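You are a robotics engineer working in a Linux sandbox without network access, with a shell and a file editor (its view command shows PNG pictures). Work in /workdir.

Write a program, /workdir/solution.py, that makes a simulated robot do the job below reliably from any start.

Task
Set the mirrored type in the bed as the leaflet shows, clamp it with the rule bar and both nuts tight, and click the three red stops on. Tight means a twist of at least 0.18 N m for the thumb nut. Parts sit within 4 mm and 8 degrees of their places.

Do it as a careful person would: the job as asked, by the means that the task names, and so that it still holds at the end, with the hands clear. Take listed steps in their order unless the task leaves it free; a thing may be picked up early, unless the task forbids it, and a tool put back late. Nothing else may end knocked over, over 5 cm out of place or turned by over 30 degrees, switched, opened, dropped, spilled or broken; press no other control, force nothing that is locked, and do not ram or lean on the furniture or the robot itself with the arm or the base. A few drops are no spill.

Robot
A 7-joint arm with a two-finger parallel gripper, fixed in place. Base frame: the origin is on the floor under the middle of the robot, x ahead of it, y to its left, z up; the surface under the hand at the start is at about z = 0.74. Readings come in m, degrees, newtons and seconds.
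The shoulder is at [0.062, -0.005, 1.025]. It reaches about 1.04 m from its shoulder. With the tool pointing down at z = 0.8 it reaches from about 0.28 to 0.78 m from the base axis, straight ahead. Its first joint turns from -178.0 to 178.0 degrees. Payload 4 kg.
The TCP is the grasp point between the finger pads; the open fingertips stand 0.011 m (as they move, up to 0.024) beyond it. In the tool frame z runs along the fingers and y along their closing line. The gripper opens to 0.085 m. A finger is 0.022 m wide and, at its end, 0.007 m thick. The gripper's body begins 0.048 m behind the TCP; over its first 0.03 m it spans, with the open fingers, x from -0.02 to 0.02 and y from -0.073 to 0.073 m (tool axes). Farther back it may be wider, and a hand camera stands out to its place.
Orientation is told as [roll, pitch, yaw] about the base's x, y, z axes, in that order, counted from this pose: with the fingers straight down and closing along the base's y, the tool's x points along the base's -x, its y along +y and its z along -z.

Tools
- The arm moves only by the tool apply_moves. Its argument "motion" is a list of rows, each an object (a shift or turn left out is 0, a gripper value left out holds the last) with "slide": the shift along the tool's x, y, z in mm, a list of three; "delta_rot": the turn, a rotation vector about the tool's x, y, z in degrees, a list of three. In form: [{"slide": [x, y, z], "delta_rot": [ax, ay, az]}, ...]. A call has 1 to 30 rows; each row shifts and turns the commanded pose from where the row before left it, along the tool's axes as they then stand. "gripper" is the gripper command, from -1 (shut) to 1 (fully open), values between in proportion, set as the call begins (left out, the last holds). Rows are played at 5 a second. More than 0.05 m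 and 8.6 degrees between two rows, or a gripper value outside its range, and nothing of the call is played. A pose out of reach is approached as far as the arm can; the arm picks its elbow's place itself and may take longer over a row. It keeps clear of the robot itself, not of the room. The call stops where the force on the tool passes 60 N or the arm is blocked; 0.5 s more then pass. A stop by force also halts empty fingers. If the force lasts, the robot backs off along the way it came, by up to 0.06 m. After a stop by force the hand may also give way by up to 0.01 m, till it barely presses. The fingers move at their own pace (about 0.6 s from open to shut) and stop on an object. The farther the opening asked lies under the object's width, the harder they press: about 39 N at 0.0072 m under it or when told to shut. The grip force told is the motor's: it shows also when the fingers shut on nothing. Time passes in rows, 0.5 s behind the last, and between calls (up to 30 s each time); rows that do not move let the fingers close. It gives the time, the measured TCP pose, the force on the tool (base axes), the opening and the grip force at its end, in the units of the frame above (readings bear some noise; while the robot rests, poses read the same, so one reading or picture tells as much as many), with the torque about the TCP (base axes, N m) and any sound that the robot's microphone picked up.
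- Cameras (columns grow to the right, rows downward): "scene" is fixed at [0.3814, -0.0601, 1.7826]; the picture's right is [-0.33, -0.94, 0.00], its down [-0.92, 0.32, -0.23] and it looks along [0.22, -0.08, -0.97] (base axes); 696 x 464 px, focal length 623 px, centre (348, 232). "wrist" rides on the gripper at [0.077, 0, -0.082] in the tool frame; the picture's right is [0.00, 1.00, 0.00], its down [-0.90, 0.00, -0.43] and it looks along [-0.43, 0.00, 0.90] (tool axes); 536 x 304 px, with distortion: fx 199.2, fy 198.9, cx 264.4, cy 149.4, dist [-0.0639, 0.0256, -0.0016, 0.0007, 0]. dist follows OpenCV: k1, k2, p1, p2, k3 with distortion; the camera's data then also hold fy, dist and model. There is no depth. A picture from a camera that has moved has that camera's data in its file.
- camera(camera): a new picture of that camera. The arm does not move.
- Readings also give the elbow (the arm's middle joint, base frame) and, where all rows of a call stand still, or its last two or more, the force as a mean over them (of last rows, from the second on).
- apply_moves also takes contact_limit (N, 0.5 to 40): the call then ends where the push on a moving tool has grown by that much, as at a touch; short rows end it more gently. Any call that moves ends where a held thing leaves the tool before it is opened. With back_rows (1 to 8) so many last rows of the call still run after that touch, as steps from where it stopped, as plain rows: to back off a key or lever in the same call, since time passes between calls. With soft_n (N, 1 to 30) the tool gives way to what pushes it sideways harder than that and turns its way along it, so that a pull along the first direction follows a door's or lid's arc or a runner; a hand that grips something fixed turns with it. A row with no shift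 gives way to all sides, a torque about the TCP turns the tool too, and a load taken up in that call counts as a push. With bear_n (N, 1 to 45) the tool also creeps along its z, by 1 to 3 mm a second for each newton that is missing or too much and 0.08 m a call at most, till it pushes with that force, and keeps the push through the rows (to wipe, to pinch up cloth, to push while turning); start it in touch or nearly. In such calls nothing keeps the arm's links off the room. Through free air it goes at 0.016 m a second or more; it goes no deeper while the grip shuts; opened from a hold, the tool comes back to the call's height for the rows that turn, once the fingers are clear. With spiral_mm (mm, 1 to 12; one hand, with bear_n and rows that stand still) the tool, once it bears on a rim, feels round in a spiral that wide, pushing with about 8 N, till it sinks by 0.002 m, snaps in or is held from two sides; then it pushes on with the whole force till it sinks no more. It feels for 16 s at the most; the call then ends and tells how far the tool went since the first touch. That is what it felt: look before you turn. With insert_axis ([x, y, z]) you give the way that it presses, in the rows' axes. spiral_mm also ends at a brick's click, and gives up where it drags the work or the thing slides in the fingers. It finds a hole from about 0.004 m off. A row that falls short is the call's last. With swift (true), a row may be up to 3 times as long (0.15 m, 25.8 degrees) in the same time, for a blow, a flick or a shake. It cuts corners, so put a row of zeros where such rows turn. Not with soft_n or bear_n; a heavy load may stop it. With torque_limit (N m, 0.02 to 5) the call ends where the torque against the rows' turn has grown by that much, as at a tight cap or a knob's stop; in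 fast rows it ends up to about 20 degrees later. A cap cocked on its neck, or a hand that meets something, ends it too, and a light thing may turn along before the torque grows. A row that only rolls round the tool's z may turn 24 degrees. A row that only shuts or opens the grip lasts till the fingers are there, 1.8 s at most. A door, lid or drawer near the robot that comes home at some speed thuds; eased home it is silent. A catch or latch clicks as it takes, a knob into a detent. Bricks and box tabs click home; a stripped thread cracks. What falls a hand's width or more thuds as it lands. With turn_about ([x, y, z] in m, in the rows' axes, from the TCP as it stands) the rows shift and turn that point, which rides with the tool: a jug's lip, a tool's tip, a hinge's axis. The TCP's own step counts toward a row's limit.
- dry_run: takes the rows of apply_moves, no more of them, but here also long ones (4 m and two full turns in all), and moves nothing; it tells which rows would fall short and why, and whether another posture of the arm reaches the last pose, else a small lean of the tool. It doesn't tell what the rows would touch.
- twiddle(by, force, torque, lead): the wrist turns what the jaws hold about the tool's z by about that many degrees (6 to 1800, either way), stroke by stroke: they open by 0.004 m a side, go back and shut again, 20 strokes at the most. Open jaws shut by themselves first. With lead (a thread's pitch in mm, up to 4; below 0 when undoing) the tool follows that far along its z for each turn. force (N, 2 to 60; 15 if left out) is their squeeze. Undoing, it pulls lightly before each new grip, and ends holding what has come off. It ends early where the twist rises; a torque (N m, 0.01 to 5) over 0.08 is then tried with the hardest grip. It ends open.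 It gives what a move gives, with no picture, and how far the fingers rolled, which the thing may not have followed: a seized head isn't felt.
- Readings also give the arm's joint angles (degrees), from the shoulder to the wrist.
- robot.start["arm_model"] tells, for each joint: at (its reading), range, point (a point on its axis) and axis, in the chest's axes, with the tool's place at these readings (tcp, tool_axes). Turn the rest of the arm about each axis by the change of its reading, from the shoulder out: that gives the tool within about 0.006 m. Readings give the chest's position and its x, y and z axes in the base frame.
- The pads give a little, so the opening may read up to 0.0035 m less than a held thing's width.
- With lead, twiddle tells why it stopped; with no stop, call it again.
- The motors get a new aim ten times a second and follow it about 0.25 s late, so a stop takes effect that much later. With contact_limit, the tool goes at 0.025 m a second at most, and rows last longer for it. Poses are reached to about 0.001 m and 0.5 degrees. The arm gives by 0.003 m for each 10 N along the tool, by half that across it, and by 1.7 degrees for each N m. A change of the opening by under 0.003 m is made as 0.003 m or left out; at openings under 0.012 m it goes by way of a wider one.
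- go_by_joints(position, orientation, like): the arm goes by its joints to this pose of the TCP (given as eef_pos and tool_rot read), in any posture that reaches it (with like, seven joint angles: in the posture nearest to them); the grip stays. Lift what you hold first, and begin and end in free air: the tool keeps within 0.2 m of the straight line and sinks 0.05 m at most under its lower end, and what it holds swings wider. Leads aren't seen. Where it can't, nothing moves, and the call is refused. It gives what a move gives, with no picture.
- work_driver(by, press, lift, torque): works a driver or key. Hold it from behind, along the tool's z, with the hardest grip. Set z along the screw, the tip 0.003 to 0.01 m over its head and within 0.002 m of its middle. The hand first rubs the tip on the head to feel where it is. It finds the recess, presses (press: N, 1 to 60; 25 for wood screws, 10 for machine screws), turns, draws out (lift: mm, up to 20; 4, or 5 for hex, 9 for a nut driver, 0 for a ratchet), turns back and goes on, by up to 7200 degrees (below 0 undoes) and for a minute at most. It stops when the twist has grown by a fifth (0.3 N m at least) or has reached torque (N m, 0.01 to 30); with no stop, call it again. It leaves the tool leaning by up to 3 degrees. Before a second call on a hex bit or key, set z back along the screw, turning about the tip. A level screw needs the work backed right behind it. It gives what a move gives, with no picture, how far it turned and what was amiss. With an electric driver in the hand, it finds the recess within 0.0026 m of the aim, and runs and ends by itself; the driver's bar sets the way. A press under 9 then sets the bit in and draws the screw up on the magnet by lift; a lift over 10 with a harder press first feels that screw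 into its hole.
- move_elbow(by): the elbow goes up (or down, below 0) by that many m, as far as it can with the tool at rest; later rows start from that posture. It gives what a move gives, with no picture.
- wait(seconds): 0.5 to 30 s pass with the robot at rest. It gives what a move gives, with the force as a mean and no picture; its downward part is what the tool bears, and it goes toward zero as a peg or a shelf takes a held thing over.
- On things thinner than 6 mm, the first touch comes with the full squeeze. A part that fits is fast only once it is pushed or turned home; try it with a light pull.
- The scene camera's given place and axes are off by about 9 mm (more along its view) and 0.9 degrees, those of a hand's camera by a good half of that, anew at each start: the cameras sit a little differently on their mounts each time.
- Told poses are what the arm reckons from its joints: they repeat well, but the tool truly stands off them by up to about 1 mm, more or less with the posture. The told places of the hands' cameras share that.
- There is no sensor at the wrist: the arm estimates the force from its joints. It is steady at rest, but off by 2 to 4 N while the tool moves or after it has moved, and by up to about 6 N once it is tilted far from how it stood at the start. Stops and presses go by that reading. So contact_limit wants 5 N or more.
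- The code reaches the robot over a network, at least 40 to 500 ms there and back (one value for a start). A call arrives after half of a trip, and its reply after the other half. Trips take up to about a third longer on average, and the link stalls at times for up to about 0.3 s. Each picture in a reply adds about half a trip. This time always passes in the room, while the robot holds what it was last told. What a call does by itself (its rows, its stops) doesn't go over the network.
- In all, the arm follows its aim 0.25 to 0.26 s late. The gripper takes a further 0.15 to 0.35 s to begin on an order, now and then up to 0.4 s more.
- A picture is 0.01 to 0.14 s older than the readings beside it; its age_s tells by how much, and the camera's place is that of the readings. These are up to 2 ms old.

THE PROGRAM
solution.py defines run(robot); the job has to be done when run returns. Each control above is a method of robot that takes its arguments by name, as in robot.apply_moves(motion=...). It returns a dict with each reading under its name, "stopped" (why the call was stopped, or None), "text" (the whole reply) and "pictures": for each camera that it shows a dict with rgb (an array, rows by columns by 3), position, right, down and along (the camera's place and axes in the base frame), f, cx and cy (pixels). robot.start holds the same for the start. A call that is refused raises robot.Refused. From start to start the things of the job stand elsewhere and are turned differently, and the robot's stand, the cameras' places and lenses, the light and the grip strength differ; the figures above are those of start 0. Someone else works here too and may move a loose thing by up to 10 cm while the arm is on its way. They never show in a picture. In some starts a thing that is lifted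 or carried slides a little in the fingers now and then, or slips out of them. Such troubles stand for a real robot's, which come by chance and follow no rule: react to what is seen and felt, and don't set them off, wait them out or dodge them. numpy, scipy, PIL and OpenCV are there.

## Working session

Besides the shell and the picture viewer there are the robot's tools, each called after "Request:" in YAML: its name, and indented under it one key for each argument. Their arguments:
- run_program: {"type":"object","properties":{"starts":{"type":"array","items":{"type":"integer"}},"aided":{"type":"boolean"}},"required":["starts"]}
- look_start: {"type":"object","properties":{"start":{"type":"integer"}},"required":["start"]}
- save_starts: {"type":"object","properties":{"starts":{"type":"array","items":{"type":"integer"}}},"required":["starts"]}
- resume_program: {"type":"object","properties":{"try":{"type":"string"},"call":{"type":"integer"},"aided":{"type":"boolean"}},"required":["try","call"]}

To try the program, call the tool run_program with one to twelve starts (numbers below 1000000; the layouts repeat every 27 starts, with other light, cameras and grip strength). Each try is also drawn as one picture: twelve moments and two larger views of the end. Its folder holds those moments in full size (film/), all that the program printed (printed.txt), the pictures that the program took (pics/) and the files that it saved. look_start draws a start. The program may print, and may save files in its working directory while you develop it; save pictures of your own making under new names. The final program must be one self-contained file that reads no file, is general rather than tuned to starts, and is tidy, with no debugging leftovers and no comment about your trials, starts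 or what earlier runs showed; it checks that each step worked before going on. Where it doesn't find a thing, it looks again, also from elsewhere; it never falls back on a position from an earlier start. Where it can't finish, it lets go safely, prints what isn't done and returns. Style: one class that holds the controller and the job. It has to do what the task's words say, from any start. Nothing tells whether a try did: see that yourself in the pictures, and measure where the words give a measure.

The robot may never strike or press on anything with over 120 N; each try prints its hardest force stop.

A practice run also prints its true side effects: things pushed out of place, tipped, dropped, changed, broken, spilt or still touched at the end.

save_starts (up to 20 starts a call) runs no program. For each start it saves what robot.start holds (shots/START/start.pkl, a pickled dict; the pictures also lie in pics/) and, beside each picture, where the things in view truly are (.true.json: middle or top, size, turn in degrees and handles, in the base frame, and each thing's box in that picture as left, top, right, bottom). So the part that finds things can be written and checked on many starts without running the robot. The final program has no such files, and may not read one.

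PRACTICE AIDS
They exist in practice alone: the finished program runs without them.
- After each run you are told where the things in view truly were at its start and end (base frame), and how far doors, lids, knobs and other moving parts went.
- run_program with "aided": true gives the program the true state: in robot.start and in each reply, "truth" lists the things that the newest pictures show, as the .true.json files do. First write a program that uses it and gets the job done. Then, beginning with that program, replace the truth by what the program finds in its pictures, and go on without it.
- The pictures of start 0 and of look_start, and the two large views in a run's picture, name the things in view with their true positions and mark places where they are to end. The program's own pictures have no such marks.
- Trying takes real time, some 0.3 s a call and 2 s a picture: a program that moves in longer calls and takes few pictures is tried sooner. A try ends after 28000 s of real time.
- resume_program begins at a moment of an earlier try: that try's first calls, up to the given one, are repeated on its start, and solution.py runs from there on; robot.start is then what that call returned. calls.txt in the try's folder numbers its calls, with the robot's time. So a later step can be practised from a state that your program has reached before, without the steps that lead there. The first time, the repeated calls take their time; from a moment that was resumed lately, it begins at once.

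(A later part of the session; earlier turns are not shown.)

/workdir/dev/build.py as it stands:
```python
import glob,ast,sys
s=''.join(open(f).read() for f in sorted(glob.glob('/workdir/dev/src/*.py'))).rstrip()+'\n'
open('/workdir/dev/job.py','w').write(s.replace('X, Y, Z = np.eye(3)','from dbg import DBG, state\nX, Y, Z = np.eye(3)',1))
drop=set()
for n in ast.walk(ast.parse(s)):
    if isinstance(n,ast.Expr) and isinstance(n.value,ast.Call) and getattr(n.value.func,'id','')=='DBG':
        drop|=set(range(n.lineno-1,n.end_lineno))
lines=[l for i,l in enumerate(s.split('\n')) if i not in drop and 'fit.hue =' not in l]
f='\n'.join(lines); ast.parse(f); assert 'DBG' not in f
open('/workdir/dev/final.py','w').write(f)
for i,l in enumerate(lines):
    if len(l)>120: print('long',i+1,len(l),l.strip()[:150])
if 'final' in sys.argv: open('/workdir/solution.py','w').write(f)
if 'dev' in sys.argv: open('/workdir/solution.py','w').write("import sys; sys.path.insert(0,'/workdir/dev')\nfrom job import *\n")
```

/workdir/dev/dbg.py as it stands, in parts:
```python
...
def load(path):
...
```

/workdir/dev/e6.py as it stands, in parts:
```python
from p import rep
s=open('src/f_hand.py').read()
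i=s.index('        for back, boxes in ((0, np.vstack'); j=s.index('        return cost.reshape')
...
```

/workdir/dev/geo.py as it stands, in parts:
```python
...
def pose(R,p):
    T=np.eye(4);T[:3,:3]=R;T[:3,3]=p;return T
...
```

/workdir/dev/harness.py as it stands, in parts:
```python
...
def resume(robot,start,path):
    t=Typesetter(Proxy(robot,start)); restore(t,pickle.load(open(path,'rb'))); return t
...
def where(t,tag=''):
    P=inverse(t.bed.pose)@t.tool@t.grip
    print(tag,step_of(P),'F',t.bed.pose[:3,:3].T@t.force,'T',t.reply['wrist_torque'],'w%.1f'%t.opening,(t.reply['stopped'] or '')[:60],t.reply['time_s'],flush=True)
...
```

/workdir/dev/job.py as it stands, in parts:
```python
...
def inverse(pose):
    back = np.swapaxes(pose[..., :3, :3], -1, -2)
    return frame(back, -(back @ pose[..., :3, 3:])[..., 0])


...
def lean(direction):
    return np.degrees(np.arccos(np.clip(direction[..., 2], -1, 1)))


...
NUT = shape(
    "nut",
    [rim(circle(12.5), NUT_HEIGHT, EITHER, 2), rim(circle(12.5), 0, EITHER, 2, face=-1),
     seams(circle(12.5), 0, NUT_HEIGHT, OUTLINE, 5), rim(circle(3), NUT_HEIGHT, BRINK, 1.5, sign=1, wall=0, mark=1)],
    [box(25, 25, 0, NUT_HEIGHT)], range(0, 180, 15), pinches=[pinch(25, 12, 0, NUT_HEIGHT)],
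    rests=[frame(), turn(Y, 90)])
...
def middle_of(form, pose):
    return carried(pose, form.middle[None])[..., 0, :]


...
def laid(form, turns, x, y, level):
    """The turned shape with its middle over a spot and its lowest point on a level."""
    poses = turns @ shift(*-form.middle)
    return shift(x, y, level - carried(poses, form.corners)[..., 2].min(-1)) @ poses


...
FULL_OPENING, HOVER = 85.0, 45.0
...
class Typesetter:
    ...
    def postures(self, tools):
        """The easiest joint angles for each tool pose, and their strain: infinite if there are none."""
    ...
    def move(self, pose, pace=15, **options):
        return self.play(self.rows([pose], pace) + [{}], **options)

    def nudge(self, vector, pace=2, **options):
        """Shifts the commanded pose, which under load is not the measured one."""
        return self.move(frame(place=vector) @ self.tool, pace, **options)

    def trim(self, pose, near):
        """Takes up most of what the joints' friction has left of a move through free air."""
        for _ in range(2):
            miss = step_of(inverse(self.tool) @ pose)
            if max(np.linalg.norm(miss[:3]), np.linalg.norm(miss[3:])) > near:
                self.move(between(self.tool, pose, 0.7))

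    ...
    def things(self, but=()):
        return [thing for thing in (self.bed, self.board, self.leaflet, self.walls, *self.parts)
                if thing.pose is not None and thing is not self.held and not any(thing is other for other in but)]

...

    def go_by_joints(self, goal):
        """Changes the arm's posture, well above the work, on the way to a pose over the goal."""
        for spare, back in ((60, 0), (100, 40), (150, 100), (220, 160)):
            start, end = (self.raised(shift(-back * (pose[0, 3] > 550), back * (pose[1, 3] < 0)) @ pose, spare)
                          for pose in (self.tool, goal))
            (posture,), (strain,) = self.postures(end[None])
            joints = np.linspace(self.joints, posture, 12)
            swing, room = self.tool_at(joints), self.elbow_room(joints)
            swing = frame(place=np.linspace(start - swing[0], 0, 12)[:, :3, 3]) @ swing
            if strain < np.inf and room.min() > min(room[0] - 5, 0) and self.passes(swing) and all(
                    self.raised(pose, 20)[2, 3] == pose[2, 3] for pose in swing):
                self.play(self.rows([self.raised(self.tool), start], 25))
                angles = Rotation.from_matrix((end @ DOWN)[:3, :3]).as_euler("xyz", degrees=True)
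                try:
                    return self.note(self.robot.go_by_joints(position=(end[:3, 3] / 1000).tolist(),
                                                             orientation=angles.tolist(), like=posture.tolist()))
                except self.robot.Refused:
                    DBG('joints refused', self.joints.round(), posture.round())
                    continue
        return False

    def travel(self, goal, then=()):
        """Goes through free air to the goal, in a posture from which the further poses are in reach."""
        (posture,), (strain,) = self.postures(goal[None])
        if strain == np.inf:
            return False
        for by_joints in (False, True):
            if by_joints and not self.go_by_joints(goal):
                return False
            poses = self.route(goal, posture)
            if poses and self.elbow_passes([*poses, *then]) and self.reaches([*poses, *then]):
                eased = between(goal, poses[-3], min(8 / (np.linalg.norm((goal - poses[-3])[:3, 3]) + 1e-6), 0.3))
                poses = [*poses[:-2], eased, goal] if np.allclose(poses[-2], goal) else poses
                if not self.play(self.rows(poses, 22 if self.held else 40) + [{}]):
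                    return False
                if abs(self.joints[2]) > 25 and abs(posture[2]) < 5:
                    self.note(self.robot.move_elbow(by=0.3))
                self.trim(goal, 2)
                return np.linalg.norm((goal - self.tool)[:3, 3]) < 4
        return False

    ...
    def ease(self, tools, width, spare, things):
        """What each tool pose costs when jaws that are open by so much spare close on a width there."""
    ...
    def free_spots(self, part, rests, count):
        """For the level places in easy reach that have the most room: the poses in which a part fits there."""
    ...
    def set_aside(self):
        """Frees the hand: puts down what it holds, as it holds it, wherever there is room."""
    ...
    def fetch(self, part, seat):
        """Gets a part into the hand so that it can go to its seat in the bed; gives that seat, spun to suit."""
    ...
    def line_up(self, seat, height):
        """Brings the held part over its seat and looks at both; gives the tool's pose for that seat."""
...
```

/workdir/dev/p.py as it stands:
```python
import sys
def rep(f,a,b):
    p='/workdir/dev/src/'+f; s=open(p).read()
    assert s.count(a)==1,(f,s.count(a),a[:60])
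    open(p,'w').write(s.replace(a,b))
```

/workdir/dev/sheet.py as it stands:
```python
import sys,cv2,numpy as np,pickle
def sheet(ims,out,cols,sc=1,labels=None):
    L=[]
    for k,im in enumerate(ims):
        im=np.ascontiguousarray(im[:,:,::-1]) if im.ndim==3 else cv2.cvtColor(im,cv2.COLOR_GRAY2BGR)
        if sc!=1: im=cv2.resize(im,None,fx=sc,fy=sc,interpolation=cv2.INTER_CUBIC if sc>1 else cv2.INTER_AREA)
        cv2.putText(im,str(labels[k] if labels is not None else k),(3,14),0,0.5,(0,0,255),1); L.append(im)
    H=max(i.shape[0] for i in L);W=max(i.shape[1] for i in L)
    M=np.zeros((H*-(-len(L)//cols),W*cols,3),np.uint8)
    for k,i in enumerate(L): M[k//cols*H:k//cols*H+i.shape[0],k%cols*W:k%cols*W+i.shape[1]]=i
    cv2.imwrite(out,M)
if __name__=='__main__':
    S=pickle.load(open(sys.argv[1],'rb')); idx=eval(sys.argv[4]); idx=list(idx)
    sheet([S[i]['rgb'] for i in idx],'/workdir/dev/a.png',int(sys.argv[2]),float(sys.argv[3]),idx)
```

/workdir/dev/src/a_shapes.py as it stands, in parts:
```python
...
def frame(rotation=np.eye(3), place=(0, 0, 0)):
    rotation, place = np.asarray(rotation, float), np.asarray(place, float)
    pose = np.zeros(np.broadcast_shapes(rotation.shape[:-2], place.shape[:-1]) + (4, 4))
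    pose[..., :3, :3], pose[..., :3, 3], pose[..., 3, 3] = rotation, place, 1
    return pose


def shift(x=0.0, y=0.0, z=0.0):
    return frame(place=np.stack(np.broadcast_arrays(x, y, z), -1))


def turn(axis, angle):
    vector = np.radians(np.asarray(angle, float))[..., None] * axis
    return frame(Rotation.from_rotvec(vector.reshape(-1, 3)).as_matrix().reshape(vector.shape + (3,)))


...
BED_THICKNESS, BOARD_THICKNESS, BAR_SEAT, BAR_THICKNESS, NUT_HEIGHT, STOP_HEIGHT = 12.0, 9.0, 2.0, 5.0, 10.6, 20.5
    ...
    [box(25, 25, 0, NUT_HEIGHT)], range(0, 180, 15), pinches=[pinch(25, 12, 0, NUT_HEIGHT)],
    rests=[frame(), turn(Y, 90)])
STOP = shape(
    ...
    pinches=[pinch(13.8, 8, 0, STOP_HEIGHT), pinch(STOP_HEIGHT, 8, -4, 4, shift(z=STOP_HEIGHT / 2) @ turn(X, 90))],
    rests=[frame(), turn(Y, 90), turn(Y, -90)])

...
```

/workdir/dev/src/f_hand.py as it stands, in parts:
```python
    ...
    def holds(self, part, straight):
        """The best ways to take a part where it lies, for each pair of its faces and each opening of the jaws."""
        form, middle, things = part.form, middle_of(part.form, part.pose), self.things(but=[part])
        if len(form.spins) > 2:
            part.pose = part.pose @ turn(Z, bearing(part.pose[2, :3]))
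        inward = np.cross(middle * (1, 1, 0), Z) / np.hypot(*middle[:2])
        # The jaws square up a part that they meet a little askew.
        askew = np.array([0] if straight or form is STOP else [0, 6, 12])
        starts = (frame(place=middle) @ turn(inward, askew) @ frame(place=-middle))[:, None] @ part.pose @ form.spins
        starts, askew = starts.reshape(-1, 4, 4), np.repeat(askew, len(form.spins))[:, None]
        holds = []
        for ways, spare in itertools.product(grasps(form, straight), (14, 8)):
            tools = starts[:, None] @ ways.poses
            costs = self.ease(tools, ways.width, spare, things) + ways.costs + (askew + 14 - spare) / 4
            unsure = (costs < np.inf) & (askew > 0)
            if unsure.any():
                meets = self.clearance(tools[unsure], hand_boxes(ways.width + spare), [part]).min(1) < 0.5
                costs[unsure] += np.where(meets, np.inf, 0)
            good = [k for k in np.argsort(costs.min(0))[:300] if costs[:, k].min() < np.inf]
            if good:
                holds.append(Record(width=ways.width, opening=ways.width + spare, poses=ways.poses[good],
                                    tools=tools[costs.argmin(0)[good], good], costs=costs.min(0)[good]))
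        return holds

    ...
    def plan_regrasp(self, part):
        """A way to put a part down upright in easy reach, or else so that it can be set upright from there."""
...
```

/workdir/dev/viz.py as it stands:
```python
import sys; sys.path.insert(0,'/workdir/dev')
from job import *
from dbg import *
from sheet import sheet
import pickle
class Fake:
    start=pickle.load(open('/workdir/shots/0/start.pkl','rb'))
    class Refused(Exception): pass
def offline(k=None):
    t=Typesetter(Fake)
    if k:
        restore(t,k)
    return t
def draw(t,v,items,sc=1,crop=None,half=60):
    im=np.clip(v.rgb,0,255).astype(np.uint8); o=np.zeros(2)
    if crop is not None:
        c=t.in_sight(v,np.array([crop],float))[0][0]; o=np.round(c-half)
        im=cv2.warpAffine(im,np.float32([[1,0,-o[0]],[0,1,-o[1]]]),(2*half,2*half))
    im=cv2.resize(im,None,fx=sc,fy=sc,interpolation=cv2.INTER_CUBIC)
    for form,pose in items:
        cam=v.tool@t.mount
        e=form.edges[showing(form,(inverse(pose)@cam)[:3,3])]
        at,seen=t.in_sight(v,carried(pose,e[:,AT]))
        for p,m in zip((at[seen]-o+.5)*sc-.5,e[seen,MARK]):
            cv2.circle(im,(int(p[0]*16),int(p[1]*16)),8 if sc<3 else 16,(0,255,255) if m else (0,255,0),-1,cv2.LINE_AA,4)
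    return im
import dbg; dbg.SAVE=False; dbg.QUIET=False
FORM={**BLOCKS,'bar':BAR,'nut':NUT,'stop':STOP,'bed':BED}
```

View /workdir/runs/026_start195/film.png

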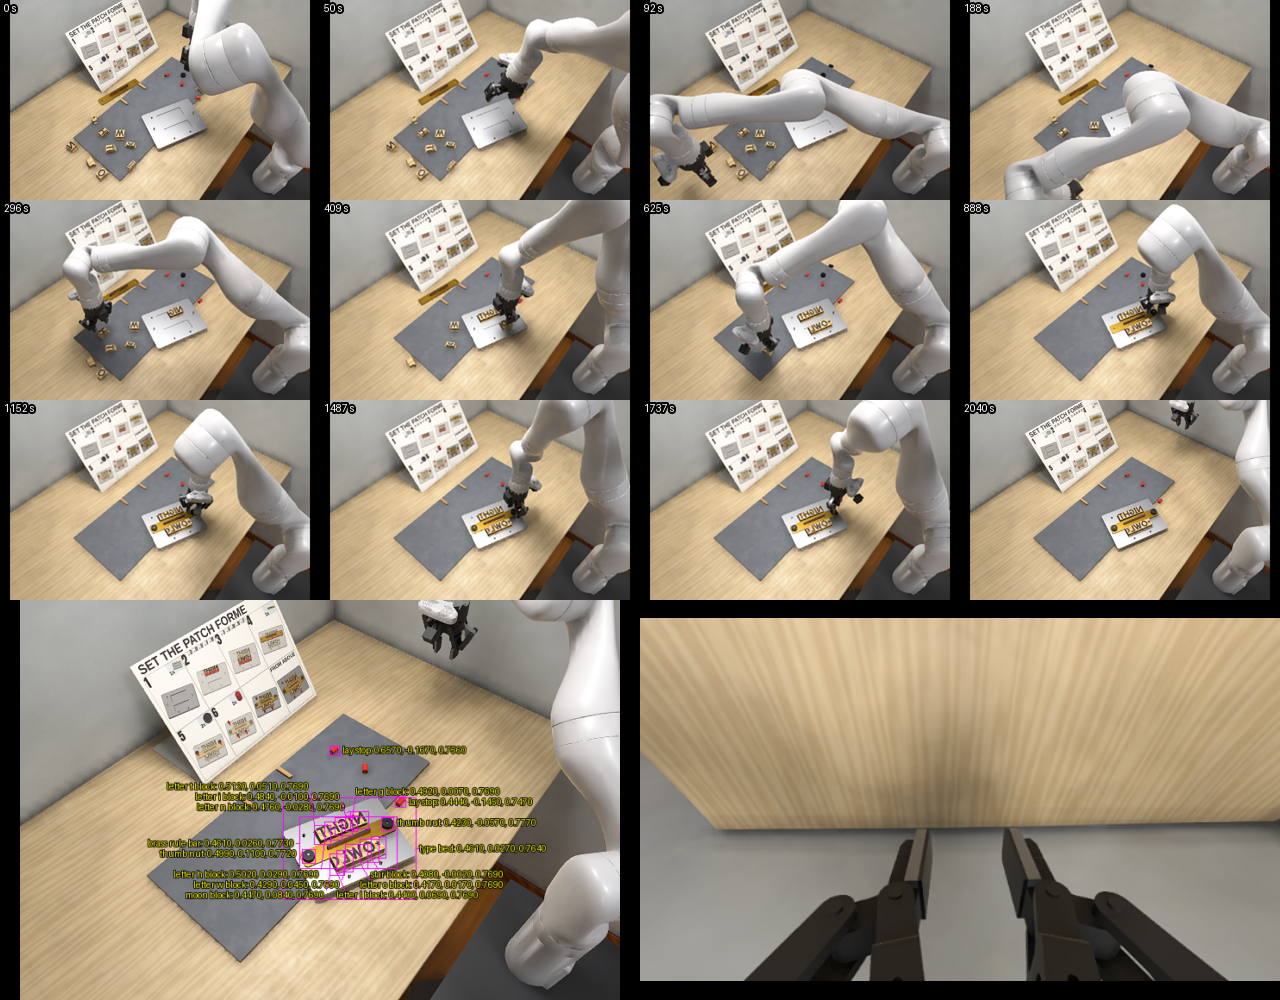

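```bash
cd /workdir/dev; cat > w4.py <<'E'
from viz import *
L=load('../runs/026_start195')
t=offline([k['state'] for a,k in L if 'state' in k][-1])
ims=[]
for a,k in L:
    if a and k.get('form')=='nut' and a[0] in('hover','held') and len(ims)<5:
        ims.append(draw(t,k['views'][0],[],5,middle_of(NUT,k['pose']),25))
cv2.imwrite('a.png',np.hstack(ims)[...,::-1])
E
python w4.py; cd ../runs; grep -h -A1 'nut \[' 02[0-2]*/dbg.txt >/dev/null; for d in 020_* 022_* 026_*; do awk -v d=$d '/^lowered/{l=$0} /^twiddle 480 0.3/{print d, l}' $d/dbg.txt | awk '{printf "%s:%s ", $1, $3}'; done; echo; grep -l 'dropped.*nut' 0*/dbg.txt
```

```text
020_start108:0.6 020_start108:1.0 020_start113:1.2 020_start113:1.2 020_start115:0.9 020_start115:0.6 020_start116:0.8 020_start116:1.2 020_start119:1.0 020_start119:0.8 020_start121:0.8 020_start121:0.4 020_start123:0.5 020_start123:0.3 020_start124:0.7 020_start124:0.6 020_start126:0.9 020_start126:1.2 020_start128:1.5 020_start128:0.4 020_start130:1.2 020_start130:0.7 020_start131:1.9 020_start131:0.8 022_start132:1.5 022_start132:2.0 022_start133:0.7 022_start133:0.8 022_start134:1.1 022_start134:1.1 022_start138:0.6 022_start138:1.2 022_start141:0.6 022_start141:1.1 022_start144:1.0 022_start144:0.4 022_start147:1.0 022_start147:0.5 022_start149:0.9 022_start149:0.9 022_start152:0.7 022_start152:0.4 022_start169:0.8 022_start169:0.4 022_start184:0.9 022_start184:1.1 022_start185:0.3 022_start185:0.8 026_start191:1.3 026_start191:1.5 026_start194:-0.4 026_start194:0.2 026_start195:-1.1 026_start195:1.2 
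018_start87/dbg.txt
020_start126/dbg.txt
020_start128/dbg.txt
020_start131/dbg.txt
022_start134/dbg.txt
026_start194/dbg.txt
026_start195/dbg.txt
```

View /workdir/dev/a.png

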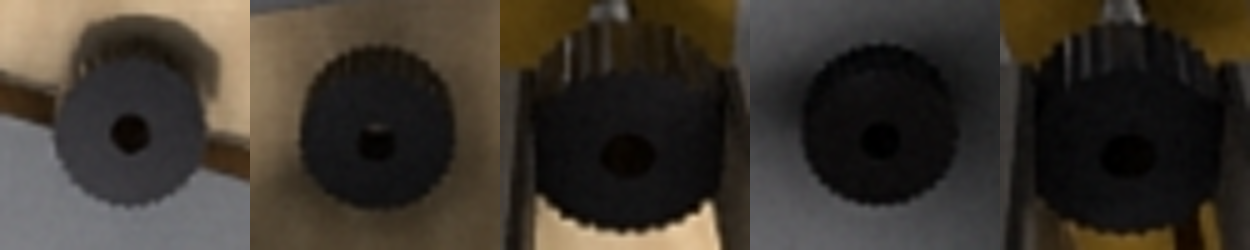

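```bash
cd /workdir/dev; grep -n -m1 -B4 twiddle ../runs/026_start195/calls.txt; python - <<'E'
import sys; sys.path.insert(0,'/workdir/dev')
from viz import *
L=load('/workdir/runs/026_start195')
a,k=[(a,k) for a,k in L if 'state' in k and ' '.join(map(str,a)).startswith('seek first nut')][0]
s=k['state']
g=[k['grip'] for a,k in L if a and a[0]=='held' and k.get('form')=='nut'][0]
s['held']=[11]; s['grip']=g
pickle.dump(s,open('/workdir/dev/resume.pkl','wb'))
E
cat > /workdir/solution.py <<'E'
import sys; sys.path.insert(0,'/workdir/dev')
from harness import *
def run(robot):
    t=resume(robot,0,'/workdir/dev/resume.pkl'); t.untouched=False; t.held_width=25
    nut=t.nuts[0]; where(t,'start')
    def probe(tag):
        t.nudge(14*Z,3); where(t,'up')
        t.nudge(-20*Z,2,contact_limit=6); where(t,tag)
    probe('again')
    t.nudge(16*Z,3); t.move(t.tool@turn(Z,-40)); t.nudge(-20*Z,1,contact_limit=6); where(t,'turned')
    t.nudge(25*Z,3)
    t.set_aside(); print(nut.pose.round(2))
    nut.pose=nut.pose@shift(z=NUT_HEIGHT)@turn(X,180)
    seat=t.fetch(nut,shift(92,0,7)); print('fetched',t.reply['time_s'])
    tool=t.line_up(seat,25); t.move(shift(z=14)@tool,5); t.trim(shift(z=14)@tool,0.6)
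    t.nudge(-20*Z,2,contact_limit=6); where(t,'flipped')
E
sed -n 300,336p src/a_shapes.py | grep -n -A30 "def grasps"
```

```text
527-527 742.5 s apply_moves
528-528 742.6 s camera
529-529 744.1 s apply_moves
530-530 745.7 s apply_moves
531:531 770.3 s twiddle
19:def grasps(form, straight):
20-    """Ways to hold a shape, all or those from straight above: tool poses in its frame, widths and costs."""
21-    ways = []
22-    if straight:
23-        pitch, flip, aside, depth = grid([0], (0, 180), np.arange(-9, 10), (2, 3, 4, 5))
24-    else:
25-        pitch, flip, aside, depth = grid(np.arange(0, 360, 15), (0, 180), (-8, -4, 0, 4, 8), (-2, 1, 2.5, 4, 7, 10))
26-    for faces in form.pinches[:1 if straight else None]:
27-        tools = turn(Y, pitch) @ DOWN @ turn(Z, flip) @ shift(aside, 0, depth - fingertip(faces.width))
28-        spots = np.transpose(grid(np.linspace(-1, 1, 9), [0], np.linspace(-1, 1, 9))) * faces.half
29-        spots = carried(inverse(tools), spots)
30-        cover = ((abs(spots[..., 0]) < 11) & (spots[..., 2] < fingertip(faces.width))).mean(1)
31-        clear = gaps(solids(faces.pose @ tools, hand_boxes(faces.width + 4)), solids(frame(), form.boxes)).min(1) > 1.5
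32-        cost = 3 * (1 - cover) + 0.04 * abs(aside) - 0.02 * depth + 6 / min(faces.half[::2]) ** 2
33-        good = clear & (cover > 0.3)
34-        ways.append(Record(poses=faces.pose @ tools[good], width=faces.width, costs=cost[good]))
35-    return ways
36-
37-
```

Request:
resume_program:
  try: "026_start195"
  call: 530

```text
start 195: the program crashed; ended at 762 s after 6 calls; force stops 0; side effects: type nut is still touched; picture: runs/027_start195/film.png
truly, at the start (base frame, m): type bed middle [0.461, 0.027, 0.764], turned -114.0 degrees; letter n block middle [0.699, 0.374, 0.752], turned 97.0 degrees; letter i block middle [0.463, 0.28, 0.761], turned 2.0 degrees; letter g block middle [0.477, -0.197, 0.761], turned -90.0 degrees; letter h block middle [0.647, 0.254, 0.761], turned 1.0 degrees; letter t block middle [0.572, 0.283, 0.761], turned 142.0 degrees; star block middle [0.725, 0.234, 0.761], turned -117.0 degrees; letter o block middle [0.524, 0.37, 0.752], turned 176.0 degrees; letter w block middle [0.588, 0.216, 0.761], turned 40.0 degrees; letter l block middle [0.591, 0.368, 0.749], turned 55.0 degrees; moon block middle [0.524, 0.222, 0.761], turned 119.0 degrees; brass rule bar middle [0.768, 0.052, 0.749], turned -100.0 degrees; thumb nut middle [0.606, -0.302, 0.751], turned -46.0 degrees; thumb nut middle [0.597, -0.22, 0.754], turned -128.0 degrees; lay stop middle [0.46, -0.15, 0.756], turned 108.0 degrees; lay stop middle [0.659, -0.168, 0.756], turned -172.0 degrees
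truly, at the end (base frame, m): type bed middle [0.461, 0.027, 0.764], turned -114.0 degrees; letter n block middle [0.476, -0.028, 0.769], turned -114.0 degrees; letter i block middle [0.484, -0.01, 0.769], turned 66.0 degrees; letter g block middle [0.492, 0.007, 0.769], turned -114.0 degrees; letter h block middle [0.501, 0.029, 0.769], turned 66.0 degrees; letter t block middle [0.511, 0.051, 0.769], turned -114.0 degrees; star block middle [0.408, -0.003, 0.769], turned -114.0 degrees; letter o block middle [0.417, 0.017, 0.769], turned 66.0 degrees; letter w block middle [0.429, 0.045, 0.769], turned -114.0 degrees; letter l block middle [0.441, 0.069, 0.769], turned -114.0 degrees; moon block middle [0.447, 0.084, 0.769], turned -114.0 degrees; brass rule bar middle [0.461, 0.027, 0.772], turned 66.0 degrees; thumb nut middle [0.422, -0.058, 0.796], turned -53.0 degrees; thumb nut middle [0.597, -0.22, 0.754], turned -128.0 degrees; lay stop middle [0.444, -0.145, 0.747], turned 179.0 degrees; lay stop middle [0.658, -0.168, 0.756], turned 179.0 degrees
start [92.88 -0.55 10.64 -0.1  -1.06  0.  ] F [-3.05  1.71  1.8 ] T [-0.55, 0.53, 0.05] w23.4  745.7
up [92.95 -1.18 24.74 -0.1  -1.06  0.  ] F [-1.31 -0.25 -0.9 ] T [-0.32, 0.28, -0.11] w23.4  747.5
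again [93.59 -1.52  5.24 -0.1  -0.96  0.  ] F [-1.87  1.25  1.5 ] T [-0.28, 0.37, 0.09] w23.4  750.3
turned [93.66 -1.6   3.74 -0.13 -0.77 39.7 ] F [-1.06  0.18  2.8 ] T [-0.26, 0.14, 0.07] w23.4 stopped in row 21: the force on the tool changed by as much  759.2
Traceback (most recent call last):
  File "solution.py", line 12, in run
    t.set_aside(); print(nut.pose.round(2))
    ~~~~~~~~~~~^^
  File "/workdir/dev/job.py", line 1276, in set_aside
    for seats in self.free_spots(part, [rest], 4):
                 ~~~~~~~~~~~~~~~^^^^^^^^^^^^^^^^^
  File "/workdir/dev/job.py", line 1121, in free_spots
    - 0.08 * np.linalg.norm(spots - part.pose[:3, 3], axis=1))
                                    ~~~~~~~~~^^^^^^^
TypeError: 'NoneType' object is not subscriptable
```

```bash
cat > /workdir/solution.py <<'E'
import sys; sys.path.insert(0,'/workdir/dev')
from harness import *
def run(robot):
    t=resume(robot,0,'/workdir/dev/resume.pkl'); t.untouched=False; t.held_width=25
    nut=t.nuts[0]; where(t,'start'); nut.pose=t.tool@t.grip
    t.nudge(25*Z,3)
    t.set_aside(); print(nut.pose.round(2))
    nut.pose=nut.pose@shift(z=NUT_HEIGHT)@turn(X,180)
    seat=t.fetch(nut,shift(92,0,7)); print('fetched',t.reply['time_s'])
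    tool=t.line_up(seat,25); t.move(shift(z=14)@tool,5); t.trim(shift(z=14)@tool,0.6)
    t.nudge(-18*Z,2,contact_limit=6); where(t,'flipped')
E
```

```text
(no output)
```

Request:
resume_program:
  try: "026_start195"
  call: 530

```text
start 195: the program crashed; ended at 1684 s after 357 calls; force stops 0; side effects: none; picture: runs/028_start195/film.png
truly, at the start (base frame, m): type bed middle [0.461, 0.027, 0.764], turned -114.0 degrees; letter n block middle [0.699, 0.374, 0.752], turned 97.0 degrees; letter i block middle [0.463, 0.28, 0.761], turned 2.0 degrees; letter g block middle [0.477, -0.197, 0.761], turned -90.0 degrees; letter h block middle [0.647, 0.254, 0.761], turned 1.0 degrees; letter t block middle [0.572, 0.283, 0.761], turned 142.0 degrees; star block middle [0.725, 0.234, 0.761], turned -117.0 degrees; letter o block middle [0.524, 0.37, 0.752], turned 176.0 degrees; letter w block middle [0.588, 0.216, 0.761], turned 40.0 degrees; letter l block middle [0.591, 0.368, 0.749], turned 55.0 degrees; moon block middle [0.524, 0.222, 0.761], turned 119.0 degrees; brass rule bar middle [0.768, 0.052, 0.749], turned -100.0 degrees; thumb nut middle [0.606, -0.302, 0.751], turned -46.0 degrees; thumb nut middle [0.597, -0.22, 0.754], turned -128.0 degrees; lay stop middle [0.46, -0.15, 0.756], turned 108.0 degrees; lay stop middle [0.659, -0.168, 0.756], turned -172.0 degrees
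truly, at the end (base frame, m): type bed middle [0.461, 0.027, 0.764], turned -114.0 degrees; letter n block middle [0.476, -0.028, 0.769], turned -114.0 degrees; letter i block middle [0.484, -0.01, 0.769], turned 66.0 degrees; letter g block middle [0.492, 0.007, 0.769], turned -114.0 degrees; letter h block middle [0.501, 0.03, 0.769], turned 66.0 degrees; letter t block middle [0.511, 0.051, 0.769], turned -114.0 degrees; star block middle [0.408, -0.003, 0.769], turned -114.0 degrees; letter o block middle [0.417, 0.017, 0.769], turned 66.0 degrees; letter w block middle [0.43, 0.045, 0.769], turned -114.0 degrees; letter l block middle [0.441, 0.069, 0.769], turned -114.0 degrees; moon block middle [0.448, 0.084, 0.769], turned -114.0 degrees; brass rule bar middle [0.462, 0.027, 0.772], turned 66.0 degrees; thumb nut middle [0.561, 0.236, 0.761], turned 10.0 degrees; thumb nut middle [0.597, -0.22, 0.754], turned -128.0 degrees; lay stop middle [0.444, -0.145, 0.747], turned 179.0 degrees; lay stop middle [0.658, -0.168, 0.756], turned 179.0 degrees
start [92.88 -0.55 10.64 -0.1  -1.06  0.  ] F [-3.05  1.71  1.8 ] T [-0.55, 0.53, 0.05] w23.4  745.7
[[  0.5    0.87   0.   547.25]
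 [ -0.87   0.5    0.   236.28]
 [  0.     0.     1.   749.53]
 [  0.     0.     0.     1.  ]]
Traceback (most recent call last):
  File "solution.py", line 9, in run
    seat=t.fetch(nut,shift(92,0,7)); print('fetched',t.reply['time_s'])
  File "/workdir/dev/job.py", line 1303, in fetch
    raise RuntimeError(f"the {part.name} could not be taken")
RuntimeError: the first nut could not be taken
```

```bash
cd /workdir/runs/028_start195; grep -v '^peak\|^locate\|^calib' dbg.txt | sed 's/np.float[0-9]*//g; s/array//' | cut -c1-140 | head -60
```

```text
held [-0.04  0.44 -0.63  1.31  0.48 -0.71] nut [548.  235.6 785.2] y-61 t2 p4.1 s0.70 m0.58 n64
put 0.1 [1.  0.9 2.4]
regrasp first nut ((3.6), 25, (60.0), ([546., 241., 762.]), (90.0))
hover first nut [ 0.05  0.7  -0.11  0.43 -0.12 -0.14] 0 nut [546.9 236.8 754.9] y-150 t180 p5.2 s0.81 m0.00 n67
closed [-0.6   0.91  0.67  0.17  0.1  -0.1 ] 23.1 25
held [ 0.27  0.18  0.85 -0.16 -0.97  0.04] nut [547.4 234.9 791.3] y-66 t89 p4.0 s0.74 m0.00 n47
put -1.3 [1.3 2.7 1.1]
regrasp first nut ((1.0), 25, (15.0), ([548., 231., 762.]), (90.0))
hover first nut [ 0.05 -0.08  0.22  0.37 -0.94 -0.08] 0 nut [547.9 235.4 762. ] y-75 t91 p5.2 s0.77 m0.62 n81
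closed [ 0.46  0.02  0.06 -0.4   0.05 -0.19] 24.1 25
held [ 1.39  0.29 -0.56 -0.25  0.68 -0.1 ] nut [546.6 235.8 790.6] y-56 t91 p4.5 s0.72 m0.60 n69
put -0.5 [ 0.3  0.8 -0.1]
regrasp first nut ((1.3), 25, (15.0), ([548., 231., 762.]), (90.0))
hover first nut [-0.56 -2.26  0.4  -0.05 -0.81  0.18] 0 nut [545.3 235.9 761.4] y88 t91 p5.5 s0.81 m0.54 n78
closed [ 0.53  0.43  0.38  0.1  -0.05  0.19] 24.1 25
held [ 1.54  0.25 -0.42 -0.16  0.35 -0.12] nut [547.4 234.7 790.1] y-41 t90 p4.3 s0.69 m0.57 n71
put -0.7 [0.3 0.8 1.5]
regrasp first nut ((1.3), 25, (15.0), ([548., 231., 762.]), (90.0))
hover first nut [-0.4  -2.26  0.64  0.28 -0.97  0.02] 0 nut [545.1 236.4 761.5] y99 t91 p5.4 s0.80 m0.49 n78
closed [ 0.64 -0.03  0.05 -0.3   0.25 -0.14] 24.1 25
held [ 1.39  0.28 -0.62  0.06  0.69 -0.2 ] nut [546.9 235.5 790.4] y-58 t91 p4.5 s0.72 m0.60 n70
put -0.5 [0.  1.7 1.8]
regrasp first nut ((1.3), 25, (15.0), ([548., 231., 762.]), (90.0))
hover first nut [-0.26 -2.37  0.27 -0.03 -0.88  0.05] 0 nut [545.5 235.9 761.7] y97 t91 p5.5 s0.81 m0.60 n78
closed [ 0.11 -0.68  0.5  -0.2   0.1   0.03] 24.1 25
held [ 1.48  0.26 -0.68  0.06  0.55 -0.37] nut [546.6 235.  791.1] y-68 t90 p4.1 s0.68 m0.59 n71
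put -0.5 [ 1.4  1.1 -0.9]
regrasp first nut ((1.3), 25, (15.0), ([548., 231., 762.]), (90.0))
hover first nut [-0.41 -1.99  0.32  0.19 -0.84  0.1 ] 0 nut [545.5 235.9 761.5] y93 t91 p5.7 s0.83 m0.64 n78
closed [ 0.77 -0.17  0.12  0.3  -0.   -0.  ] 24.1 25
held [ 1.4   0.26 -0.67 -0.34  0.08 -0.25] nut [547.3 235.3 790. ] y32 t90 p4.5 s0.72 m0.61 n70
put -0.7 [ 1.2  1.6 -0.6]
regrasp first nut ((1.3), 25, (15.0), ([548., 231., 762.]), (90.0))
hover first nut [-0.53 -2.65  0.83 -0.03 -1.03  0.02] 0 nut [544.5 235.9 761.4] y99 t91 p5.5 s0.81 m0.60 n78
closed [-0.39 -0.04 -0.68 -0.2   0.22 -0.04] 24.1 25
held [ 1.4   0.44 -0.22  0.17  0.56 -0.45] nut [546.8 235.7 790.7] y-13 t90 p4.3 s0.70 m0.57 n69
put -0.2 [2.3 2.2 1.5]
regrasp first nut ((1.3), 25, (15.0), ([548., 231., 762.]), (90.0))
hover first nut [-0.49 -2.5   0.3  -0.04 -0.83  0.09] 0 nut [544.5 235.9 761.5] y94 t91 p5.6 s0.82 m0.59 n78
closed [-0.55  0.28 -0.28 -0.   -0.17 -0.15] 24.1 25
held [ 1.53  0.3  -0.4   0.1   0.22 -0.17] nut [546.8 235.1 789.7] y-35 t90 p4.1 s0.68 m0.58 n69
put -0.3 [0.1 0.6 0.1]
regrasp first nut ((1.3), 25, (15.0), ([548., 231., 762.]), (90.0))
hover first nut [-0.35 -1.56  0.4   0.48 -0.95  0.04] 0 nut [545.7 236.7 761.6] y98 t91 p5.7 s0.83 m0.63 n78
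closed [-0.1   0.04 -0.03  0.2   0.12  0.34] 24.5 25
held [ 1.45  0.39  0.04 -0.32  0.91 -0.49] nut [546.9 235.9 790.3] y-34 t91 p4.3 s0.71 m0.57 n69
put -0.1 [ 0.2 -0.8  1.2]
regrasp first nut ((1.3), 25, (15.0), ([548., 231., 762.]), (90.0))
hover first nut [-0.53 -2.46  0.24  0.17 -0.71  0.06] 0 nut [544.7 235.7 761.4] y95 t91 p5.5 s0.81 m0.58 n78
closed [-1.02  0.31  0.66 -0.1   0.12 -0.07] 24.1 25
held [ 1.67  0.28 -0.44  0.24  0.69 -0.24] nut [547.  235.  790.1] y-40 t91 p4.1 s0.68 m0.58 n70
put -0.5 [1.3 2.3 0.1]
regrasp first nut ((1.3), 25, (15.0), ([548., 231., 762.]), (90.0))
hover first nut [-0.42 -1.96  0.51  0.2  -0.96  0.01] 0 nut [545.5 236.2 761.5] y99 t91 p5.5 s0.81 m0.52 n78
closed [-0.4   0.13 -0.84  0.    0.44 -0.09] 24.1 25
held [ 1.21  0.43 -0.17 -0.12  0.85 -0.35] nut [546.9 234.7 790.7] y-60 t91 p4.3 s0.70 m0.61 n69
put -0.4 [-0.3  1.1  0. ]
regrasp first nut ((1.3), 25, (15.0), ([548., 231., 762.]), (90.0))
hover first nut [-0.56 -2.37  0.45  0.17 -0.99  0.03] 0 nut [545.4 236.5 761.4] y98 t91 p5.6 s0.82 m0.66 n78
closed [ 0.09  0.85  0.29 -0.1   0.17  0.15] 24.1 25
```

```bash
cd /workdir/dev; cat > w5.py <<'E'
from viz import *
import time
t=offline(pickle.load(open('resume.pkl','rb'))); t.held=None; t.opening=30
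nut=t.nuts[0]
for pos,yaw in (((547,236,749.5),-75),((547,236,749.5),10),((600,-300,740.5),50),((740,300,740.5),100)):
  for rest in (turn(Y,90),turn(Y,180)):
    nut.pose=laid(NUT,turn(Z,yaw)@rest,*pos)
    t0=time.time(); h=t.holds(nut,False); p=t.plan_regrasp(nut)
    print([len(x.costs) for x in h],p and (round(p.cost,1),lean(-p.tool[:3,2]).round(),p.seat[:3,3].round(),lean(p.seat[:3,2]).round(),lean(-(p.seat@inverse(p.grip))[:3,2]).round()),round(time.time()-t0,1))
E
python w5.py | sed 's/np.float[0-9]*//g; s/array//'; cat > ed.py <<'E'
from p import rep
rep('f_hand.py','good = [k for k in np.argsort(costs.min(0))[:300] if','good = [k for k in np.argsort(costs.min(0)) if')
E
python ed.py; python build.py; echo; python w5.py | sed 's/np.float[0-9]*//g; s/array//'
```

```text
[300, 300] ((1.0), (15.0), ([548., 231., 762.]), (90.0), (0.0)) 28.4
[100, 100] ((3.7), (60.0), ([546., 241., 762.]), (90.0), (30.0)) 28.7
[300, 300] ((1.0), (15.0), ([548., 231., 762.]), (90.0), (0.0)) 28.2
[107, 106] ((3.6), (60.0), ([546., 241., 762.]), (90.0), (30.0)) 28.6
[106, 108] None 3.5
[] None 4.6
[12, 12] None 3.1
[26, 26] None 4.3

[538, 539] ((3.7), (30.0), ([547., 236., 750.]), (0.0), (60.0)) 4.5
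[100, 100] ((3.7), (60.0), ([546., 241., 762.]), (90.0), (30.0)) 8.0
[411, 410] ((5.0), (24.0), ([547., 236., 750.]), (0.0), (60.0)) 4.4
[107, 106] ((3.6), (60.0), ([546., 241., 762.]), (90.0), (30.0)) 8.1
[106, 108] None 3.3
[] None 4.1
[12, 12] None 2.7
[26, 26] None 4.5
```

```bash
cd /workdir/dev; cat > ed.py <<'E'
from p import rep
rep('a_shapes.py','''    rests=[frame(), turn(Y, 90)])''','''    rests=[frame(), turn(Y, -90)])''')
E
python ed.py; python build.py; sed -i 's/((600,-300,740.5),50),((740,300,740.5),100)/((600,-330,740.5),50),((770,300,740.5),100),((742,200,740.5),5),((800,-200,740.5),45)/' w5.py; python w5.py | sed 's/np.float[0-9]*//g; s/array//'
```

```text
[538, 539] ((3.7), (30.0), ([547., 236., 750.]), (0.0), (60.0)) 5.0
[100, 100] ((3.6), (60.0), ([546., 241., 762.]), (90.0), (30.0)) 9.4
[411, 410] ((5.0), (24.0), ([547., 236., 750.]), (0.0), (60.0)) 5.0
[107, 106] ((3.8), (60.0), ([546., 241., 762.]), (90.0), (30.0)) 9.3
[390, 394] ((3.7), (30.0), ([ 487., -259.,  750.]), (0.0), (60.0)) 3.9
[100, 100] None 5.6
[250, 244] ((3.0), (17.0), ([563., 256., 762.]), (90.0), (15.0)) 6.7
[47, 47] None 4.9
[191, 198] ((0.5), (15.0), ([576., 226., 762.]), (90.0), (15.0)) 7.2
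[50, 54] None 5.1
[243, 237] ((1.0), (30.0), ([638., -54., 762.]), (90.0), (30.0)) 6.6
[54, 51] None 4.9
```

Request:
resume_program:
  try: "026_start195"
  call: 530

```text
start 195: the program ran to its end; ended at 856 s after 65 calls; force stops 0; side effects: type nut is still touched; picture: runs/029_start195/film.png
truly, at the start (base frame, m): type bed middle [0.461, 0.027, 0.764], turned -114.0 degrees; letter n block middle [0.699, 0.374, 0.752], turned 97.0 degrees; letter i block middle [0.463, 0.28, 0.761], turned 2.0 degrees; letter g block middle [0.477, -0.197, 0.761], turned -90.0 degrees; letter h block middle [0.647, 0.254, 0.761], turned 1.0 degrees; letter t block middle [0.572, 0.283, 0.761], turned 142.0 degrees; star block middle [0.725, 0.234, 0.761], turned -117.0 degrees; letter o block middle [0.524, 0.37, 0.752], turned 176.0 degrees; letter w block middle [0.588, 0.216, 0.761], turned 40.0 degrees; letter l block middle [0.591, 0.368, 0.749], turned 55.0 degrees; moon block middle [0.524, 0.222, 0.761], turned 119.0 degrees; brass rule bar middle [0.768, 0.052, 0.749], turned -100.0 degrees; thumb nut middle [0.606, -0.302, 0.751], turned -46.0 degrees; thumb nut middle [0.597, -0.22, 0.754], turned -128.0 degrees; lay stop middle [0.46, -0.15, 0.756], turned 108.0 degrees; lay stop middle [0.659, -0.168, 0.756], turned -172.0 degrees
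truly, at the end (base frame, m): type bed middle [0.461, 0.027, 0.764], turned -114.0 degrees; letter n block middle [0.476, -0.028, 0.769], turned -114.0 degrees; letter i block middle [0.484, -0.01, 0.769], turned 66.0 degrees; letter g block middle [0.492, 0.007, 0.769], turned -114.0 degrees; letter h block middle [0.501, 0.029, 0.769], turned 66.0 degrees; letter t block middle [0.511, 0.051, 0.769], turned -114.0 degrees; star block middle [0.408, -0.003, 0.768], turned -114.0 degrees; letter o block middle [0.417, 0.017, 0.768], turned 66.0 degrees; letter w block middle [0.429, 0.045, 0.768], turned -114.0 degrees; letter l block middle [0.441, 0.069, 0.768], turned -114.0 degrees; moon block middle [0.447, 0.084, 0.769], turned -114.0 degrees; brass rule bar middle [0.462, 0.027, 0.772], turned 66.0 degrees; thumb nut middle [0.423, -0.057, 0.779], turned -107.0 degrees; thumb nut middle [0.597, -0.22, 0.754], turned -128.0 degrees; lay stop middle [0.658, -0.168, 0.756], turned 179.0 degrees; lay stop middle [0.563, -0.169, 0.756], turned -145.0 degrees
start [92.88 -0.55 10.64 -0.1  -1.06  0.  ] F [-3.05  1.71  1.8 ] T [-0.55, 0.53, 0.05] w23.4  745.7
[[  0.5    0.87   0.   548.11]
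 [ -0.87   0.5    0.   236.28]
 [  0.     0.     1.   749.53]
 [  0.     0.     0.     1.  ]]
fetched 847.4
flipped [91.97 -0.27 12.44 -0.31 -0.2   0.01] F [-2.4   0.47 -1.6 ] T [-0.36, 0.2, 0.06] w24.8 stopped in row 6: the force on the tool changed by as much a 856.1
```

```bash
cd /workdir/runs/029_start195; grep -v '^peak\|^locate\|^calib' dbg.txt | sed 's/np.float[0-9]*//g; s/array//' | cut -c1-140 | head -30
```

```text
held [-0.05  0.42 -0.61  1.07  0.58 -0.76] nut [548.2 235.9 784.1] y-61 t1 p4.1 s0.70 m0.58 n63
put 0.2 [0.9 1.2 3.6]
regrasp first nut ((3.6), 25, (60.0), ([546., 241., 762.]), (90.0))
hover first nut [ 0.49  1.05 -0.08 -0.    0.25 -0.09] 0 nut [547.1 236.9 754.9] y-150 t180 p4.9 s0.77 m0.00 n68
closed [ 0.47 -0.97 -0.07  0.21  0.   -0.35] 23.1 25
held [-0.76 -0.23  0.99 -0.13  0.89 -0.09] nut [547.3 234.7 791.5] y118 t89 p4.2 s0.76 m0.00 n49
put -0.9 [0.3 2.  1.8]
regrasp first nut ((3.7), 25, (30.0), ([547., 236., 750.]), (0.0))
hover first nut [-1.04  0.5  -0.16  0.45 -1.15 -0.08] 0 nut [547.2 236.  760.9] y-76 t91 p4.7 s0.73 m0.17 n76
closed [-0.55 -0.03  0.41  0.05  0.4  -0.09] 23.1 25
held [-1.23  0.29  0.07  0.6   0.16  0.07] nut [548.5 235.4 784.9] y120 t0 p4.2 s0.72 m0.66 n59
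put -0.1 [1.6 1.5 1.3]
hover first nut [ 0.09 -0.38 -0.06  0.07 -0.12 -0.31] 0 nut [547.1 235.5 754.8] y120 t0 p5.7 s0.82 m0.71 n80
closed [ 0.12 -0.05  1.13  0.3  -0.   -0.2 ] 24.8 25
held [-0.08  0.19 -0.25 -0.01  0.26  0.  ] nut [423.1 -57.3 799.8] y-114 t0 p4.5 s0.70 m0.57 n79
bed [ 0.08 -0.54 -0.04 -0.    0.    0.  ] 0.75 88
```

```bash
cd /workdir/dev; cat > w6.py <<'E'
from viz import *
import time,collections
t=offline(pickle.load(open('resume.pkl','rb'))); t.held=None; t.opening=30
nut=t.nuts[0]
for pos,yaw in (((547,236,749.5),-75),((600,-330,740.5),50),((560,-200,749.5),50)):
    nut.pose=laid(NUT,turn(Z,yaw)@turn(Y,180),*pos)
    h=t.holds(nut,False)
    print(collections.Counter(lean(-h[0].poses[:,:3,2]).round()),collections.Counter(lean(-h[0].tools[:,:3,2]).round()))
    for seats in t.free_spots(nut,NUT.rests[1:3],3):
        c=t.ease(seats[:,None]@h[0].poses,25,8,t.things(but=[nut]))
        print(seats[0,:3,3].round(),len(seats),(c<np.inf).sum(),collections.Counter(lean(-h[0].poses[(c<np.inf).any(0)][:,:3,2]).round()))
E
python w6.py | sed 's/np.float[0-9]*//g; s/array//'
```

```text
Counter({(165.0): 42, (180.0): 36, (150.0): 10, (135.0): 8, (120.0): 4}) Counter({(0.0): 36, (15.0): 32, (30.0): 8, (45.0): 8, (60.0): 4, (9.0): 4, (3.0): 3, (4.0): 3, (24.0): 2})
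[553. 236. 762.] 18 16 Counter({(120.0): 1})
[493. 281. 762.] 18 18 Counter({(120.0): 1})
[568. 311. 762.] 18 12 Counter({(120.0): 1})
Counter({(165.0): 44, (180.0): 36, (150.0): 12, (135.0): 5, (120.0): 3}) Counter({(0.0): 36, (15.0): 32, (30.0): 12, (9.0): 7, (45.0): 5, (3.0): 4, (60.0): 3, (10.0): 1})
[ 493. -259.  762.] 18 0 Counter()
[ 523. -334.  753.] 18 0 Counter()
[ 448. -334.  753.] 18 0 Counter()
Counter({(180.0): 36, (165.0): 34, (150.0): 8, (135.0): 3, (120.0): 2}) Counter({(0.0): 36, (15.0): 32, (30.0): 8, (45.0): 3, (60.0): 2, (6.0): 2})
[ 493. -259.  762.] 18 0 Counter()
[643. -49. 762.] 18 0 Counter()
[ 523. -334.  753.] 18 0 Counter()
```

```bash
cd /workdir/dev; cat > ed.py <<'E'
from p import rep
rep('a_shapes.py','''    rests=[frame(), turn(Y, -90)])''','''    rests=[frame(), turn(Y, 90), turn(Y, -90)])''')
E
python ed.py; python build.py; python w5.py | sed 's/np.float[0-9]*//g; s/array//'; cd ../runs/025_start194; awk '{print $4}' calls.txt | tail -230 | tr '\n' ' ' | sed 's/apply_moves/m/g; s/dry_run/d/g; s/camera/C/g; s/go_by_joints/J/g; s/move_elbow/E/g; s/twiddle/T/g'; ls pics | grep png | tail -22 | tr '\n' ' '
```

```text
[538, 539] ((3.7), (30.0), ([547., 236., 750.]), (0.0), (60.0)) 5.2
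[100, 100] ((3.6), (60.0), ([546., 241., 762.]), (90.0), (30.0)) 9.4
[411, 410] ((5.0), (24.0), ([547., 236., 750.]), (0.0), (60.0)) 4.9
[107, 106] ((3.6), (60.0), ([546., 241., 762.]), (90.0), (30.0)) 9.3
[390, 394] ((3.7), (30.0), ([ 487., -259.,  750.]), (0.0), (60.0)) 3.9
[100, 100] ((4.5), (60.0), ([ 486., -264.,  762.]), (90.0), (30.0)) 7.8
[250, 244] ((1.0), (15.0), ([561., 256., 762.]), (90.0), (0.0)) 7.0
[47, 47] ((4.3), (60.0), ([565., 246., 762.]), (90.0), (30.0)) 7.4
[191, 198] ((0.5), (15.0), ([576., 226., 762.]), (90.0), (15.0)) 7.2
[50, 54] None 4.8
[243, 237] ((1.0), (30.0), ([638., -54., 762.]), (90.0), (30.0)) 6.7
[54, 51] ((4.5), (60.0), ([638., -44., 762.]), (90.0), (30.0)) 7.4
m m m d m C m m T m T m T m m m C m d m E C m m m m m d m m E C m m m m T m T m T m m m C m d m C m T m m d m C m T m m d m C m T m m d m C m T m m d m C m T m m d m C m T m d m C d m C d m C d m C d m C m d m C m m m m m d m C m m m m m m d m C m m m m m d m m C m m m m m m d m m C m m m m m d m C m m m m m m m m m m m m m C m J d m C d m C m m J m m J m m J m m J m m J m m J m m J m m J m m J m m J m m J m m J m m J m m J m m J m m J m m J m m J m m J m 525_wrist.png 541_wrist.png 545_wrist.png 552_wrist.png 560_wrist.png 567_wrist.png 574_wrist.png 582_wrist.png 588_wrist.png 591_wrist.png 594_wrist.png 597_wrist.png 600_wrist.png 604_wrist.png 613_wrist.png 622_wrist.png 631_wrist.png 641_wrist.png 650_wrist.png 664_wrist.png 669_wrist.png 672_wrist.png 
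```

```bash
cd /workdir/dev; sed -n '663,684p' ../runs/025_start194/calls.txt | tr '\n' ';'; tail -3 ../runs/025_start194/calls.txt; python - <<'E'
import sys; sys.path.insert(0,'/workdir/dev')
from viz import *
L=load('/workdir/runs/026_start194')
a,k=[(a,k) for a,k in L if 'state' in k and ' '.join(map(str,a)).startswith('DONE first stop')][0]
pickle.dump(k['state'],open('/workdir/dev/resume.pkl','wb'))
E
cat > /workdir/solution.py <<'E'
import sys; sys.path.insert(0,'/workdir/dev')
from harness import *
import dbg; dbg.QUIET=False
def run(robot):
    t=resume(robot,0,'/workdir/dev/resume.pkl'); t.untouched=False
    print(t.joints,t.tool.round(2),t.reply['elbow'],t.board.pose[:3,3])
    orig=robot.go_by_joints
    def g(**k):
        try: r=orig(**k); print('J ok',r['joint angles'],r['stopped']); return r
        except robot.Refused as e: print('J refused',k,e); raise
    t.robot.go_by_joints=g
    s=t.stops[1]; s.way_known=True
    for _ in range(2):
        plan=t.plan_regrasp(s); print(plan.tool.round(2), t.postures(plan.tool[None]))
        print(t.travel(plan.tool@shift(z=-HOVER),[plan.tool]),t.joints)
E
```

```text
663 1688.8 s go_by_joints;664 1691.5 s apply_moves;665 1692.7 s apply_moves;666 1707.6 s go_by_joints;667 1710.2 s apply_moves;668 1711.8 s apply_moves;669 1727.2 s go_by_joints;670 1729.8 s apply_moves;671 1731.0 s apply_moves;672 1745.9 s go_by_joints;673 1747.3 s apply_moves;671 1731.0 s apply_moves
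672 1745.9 s go_by_joints
673 1747.3 s apply_moves
```

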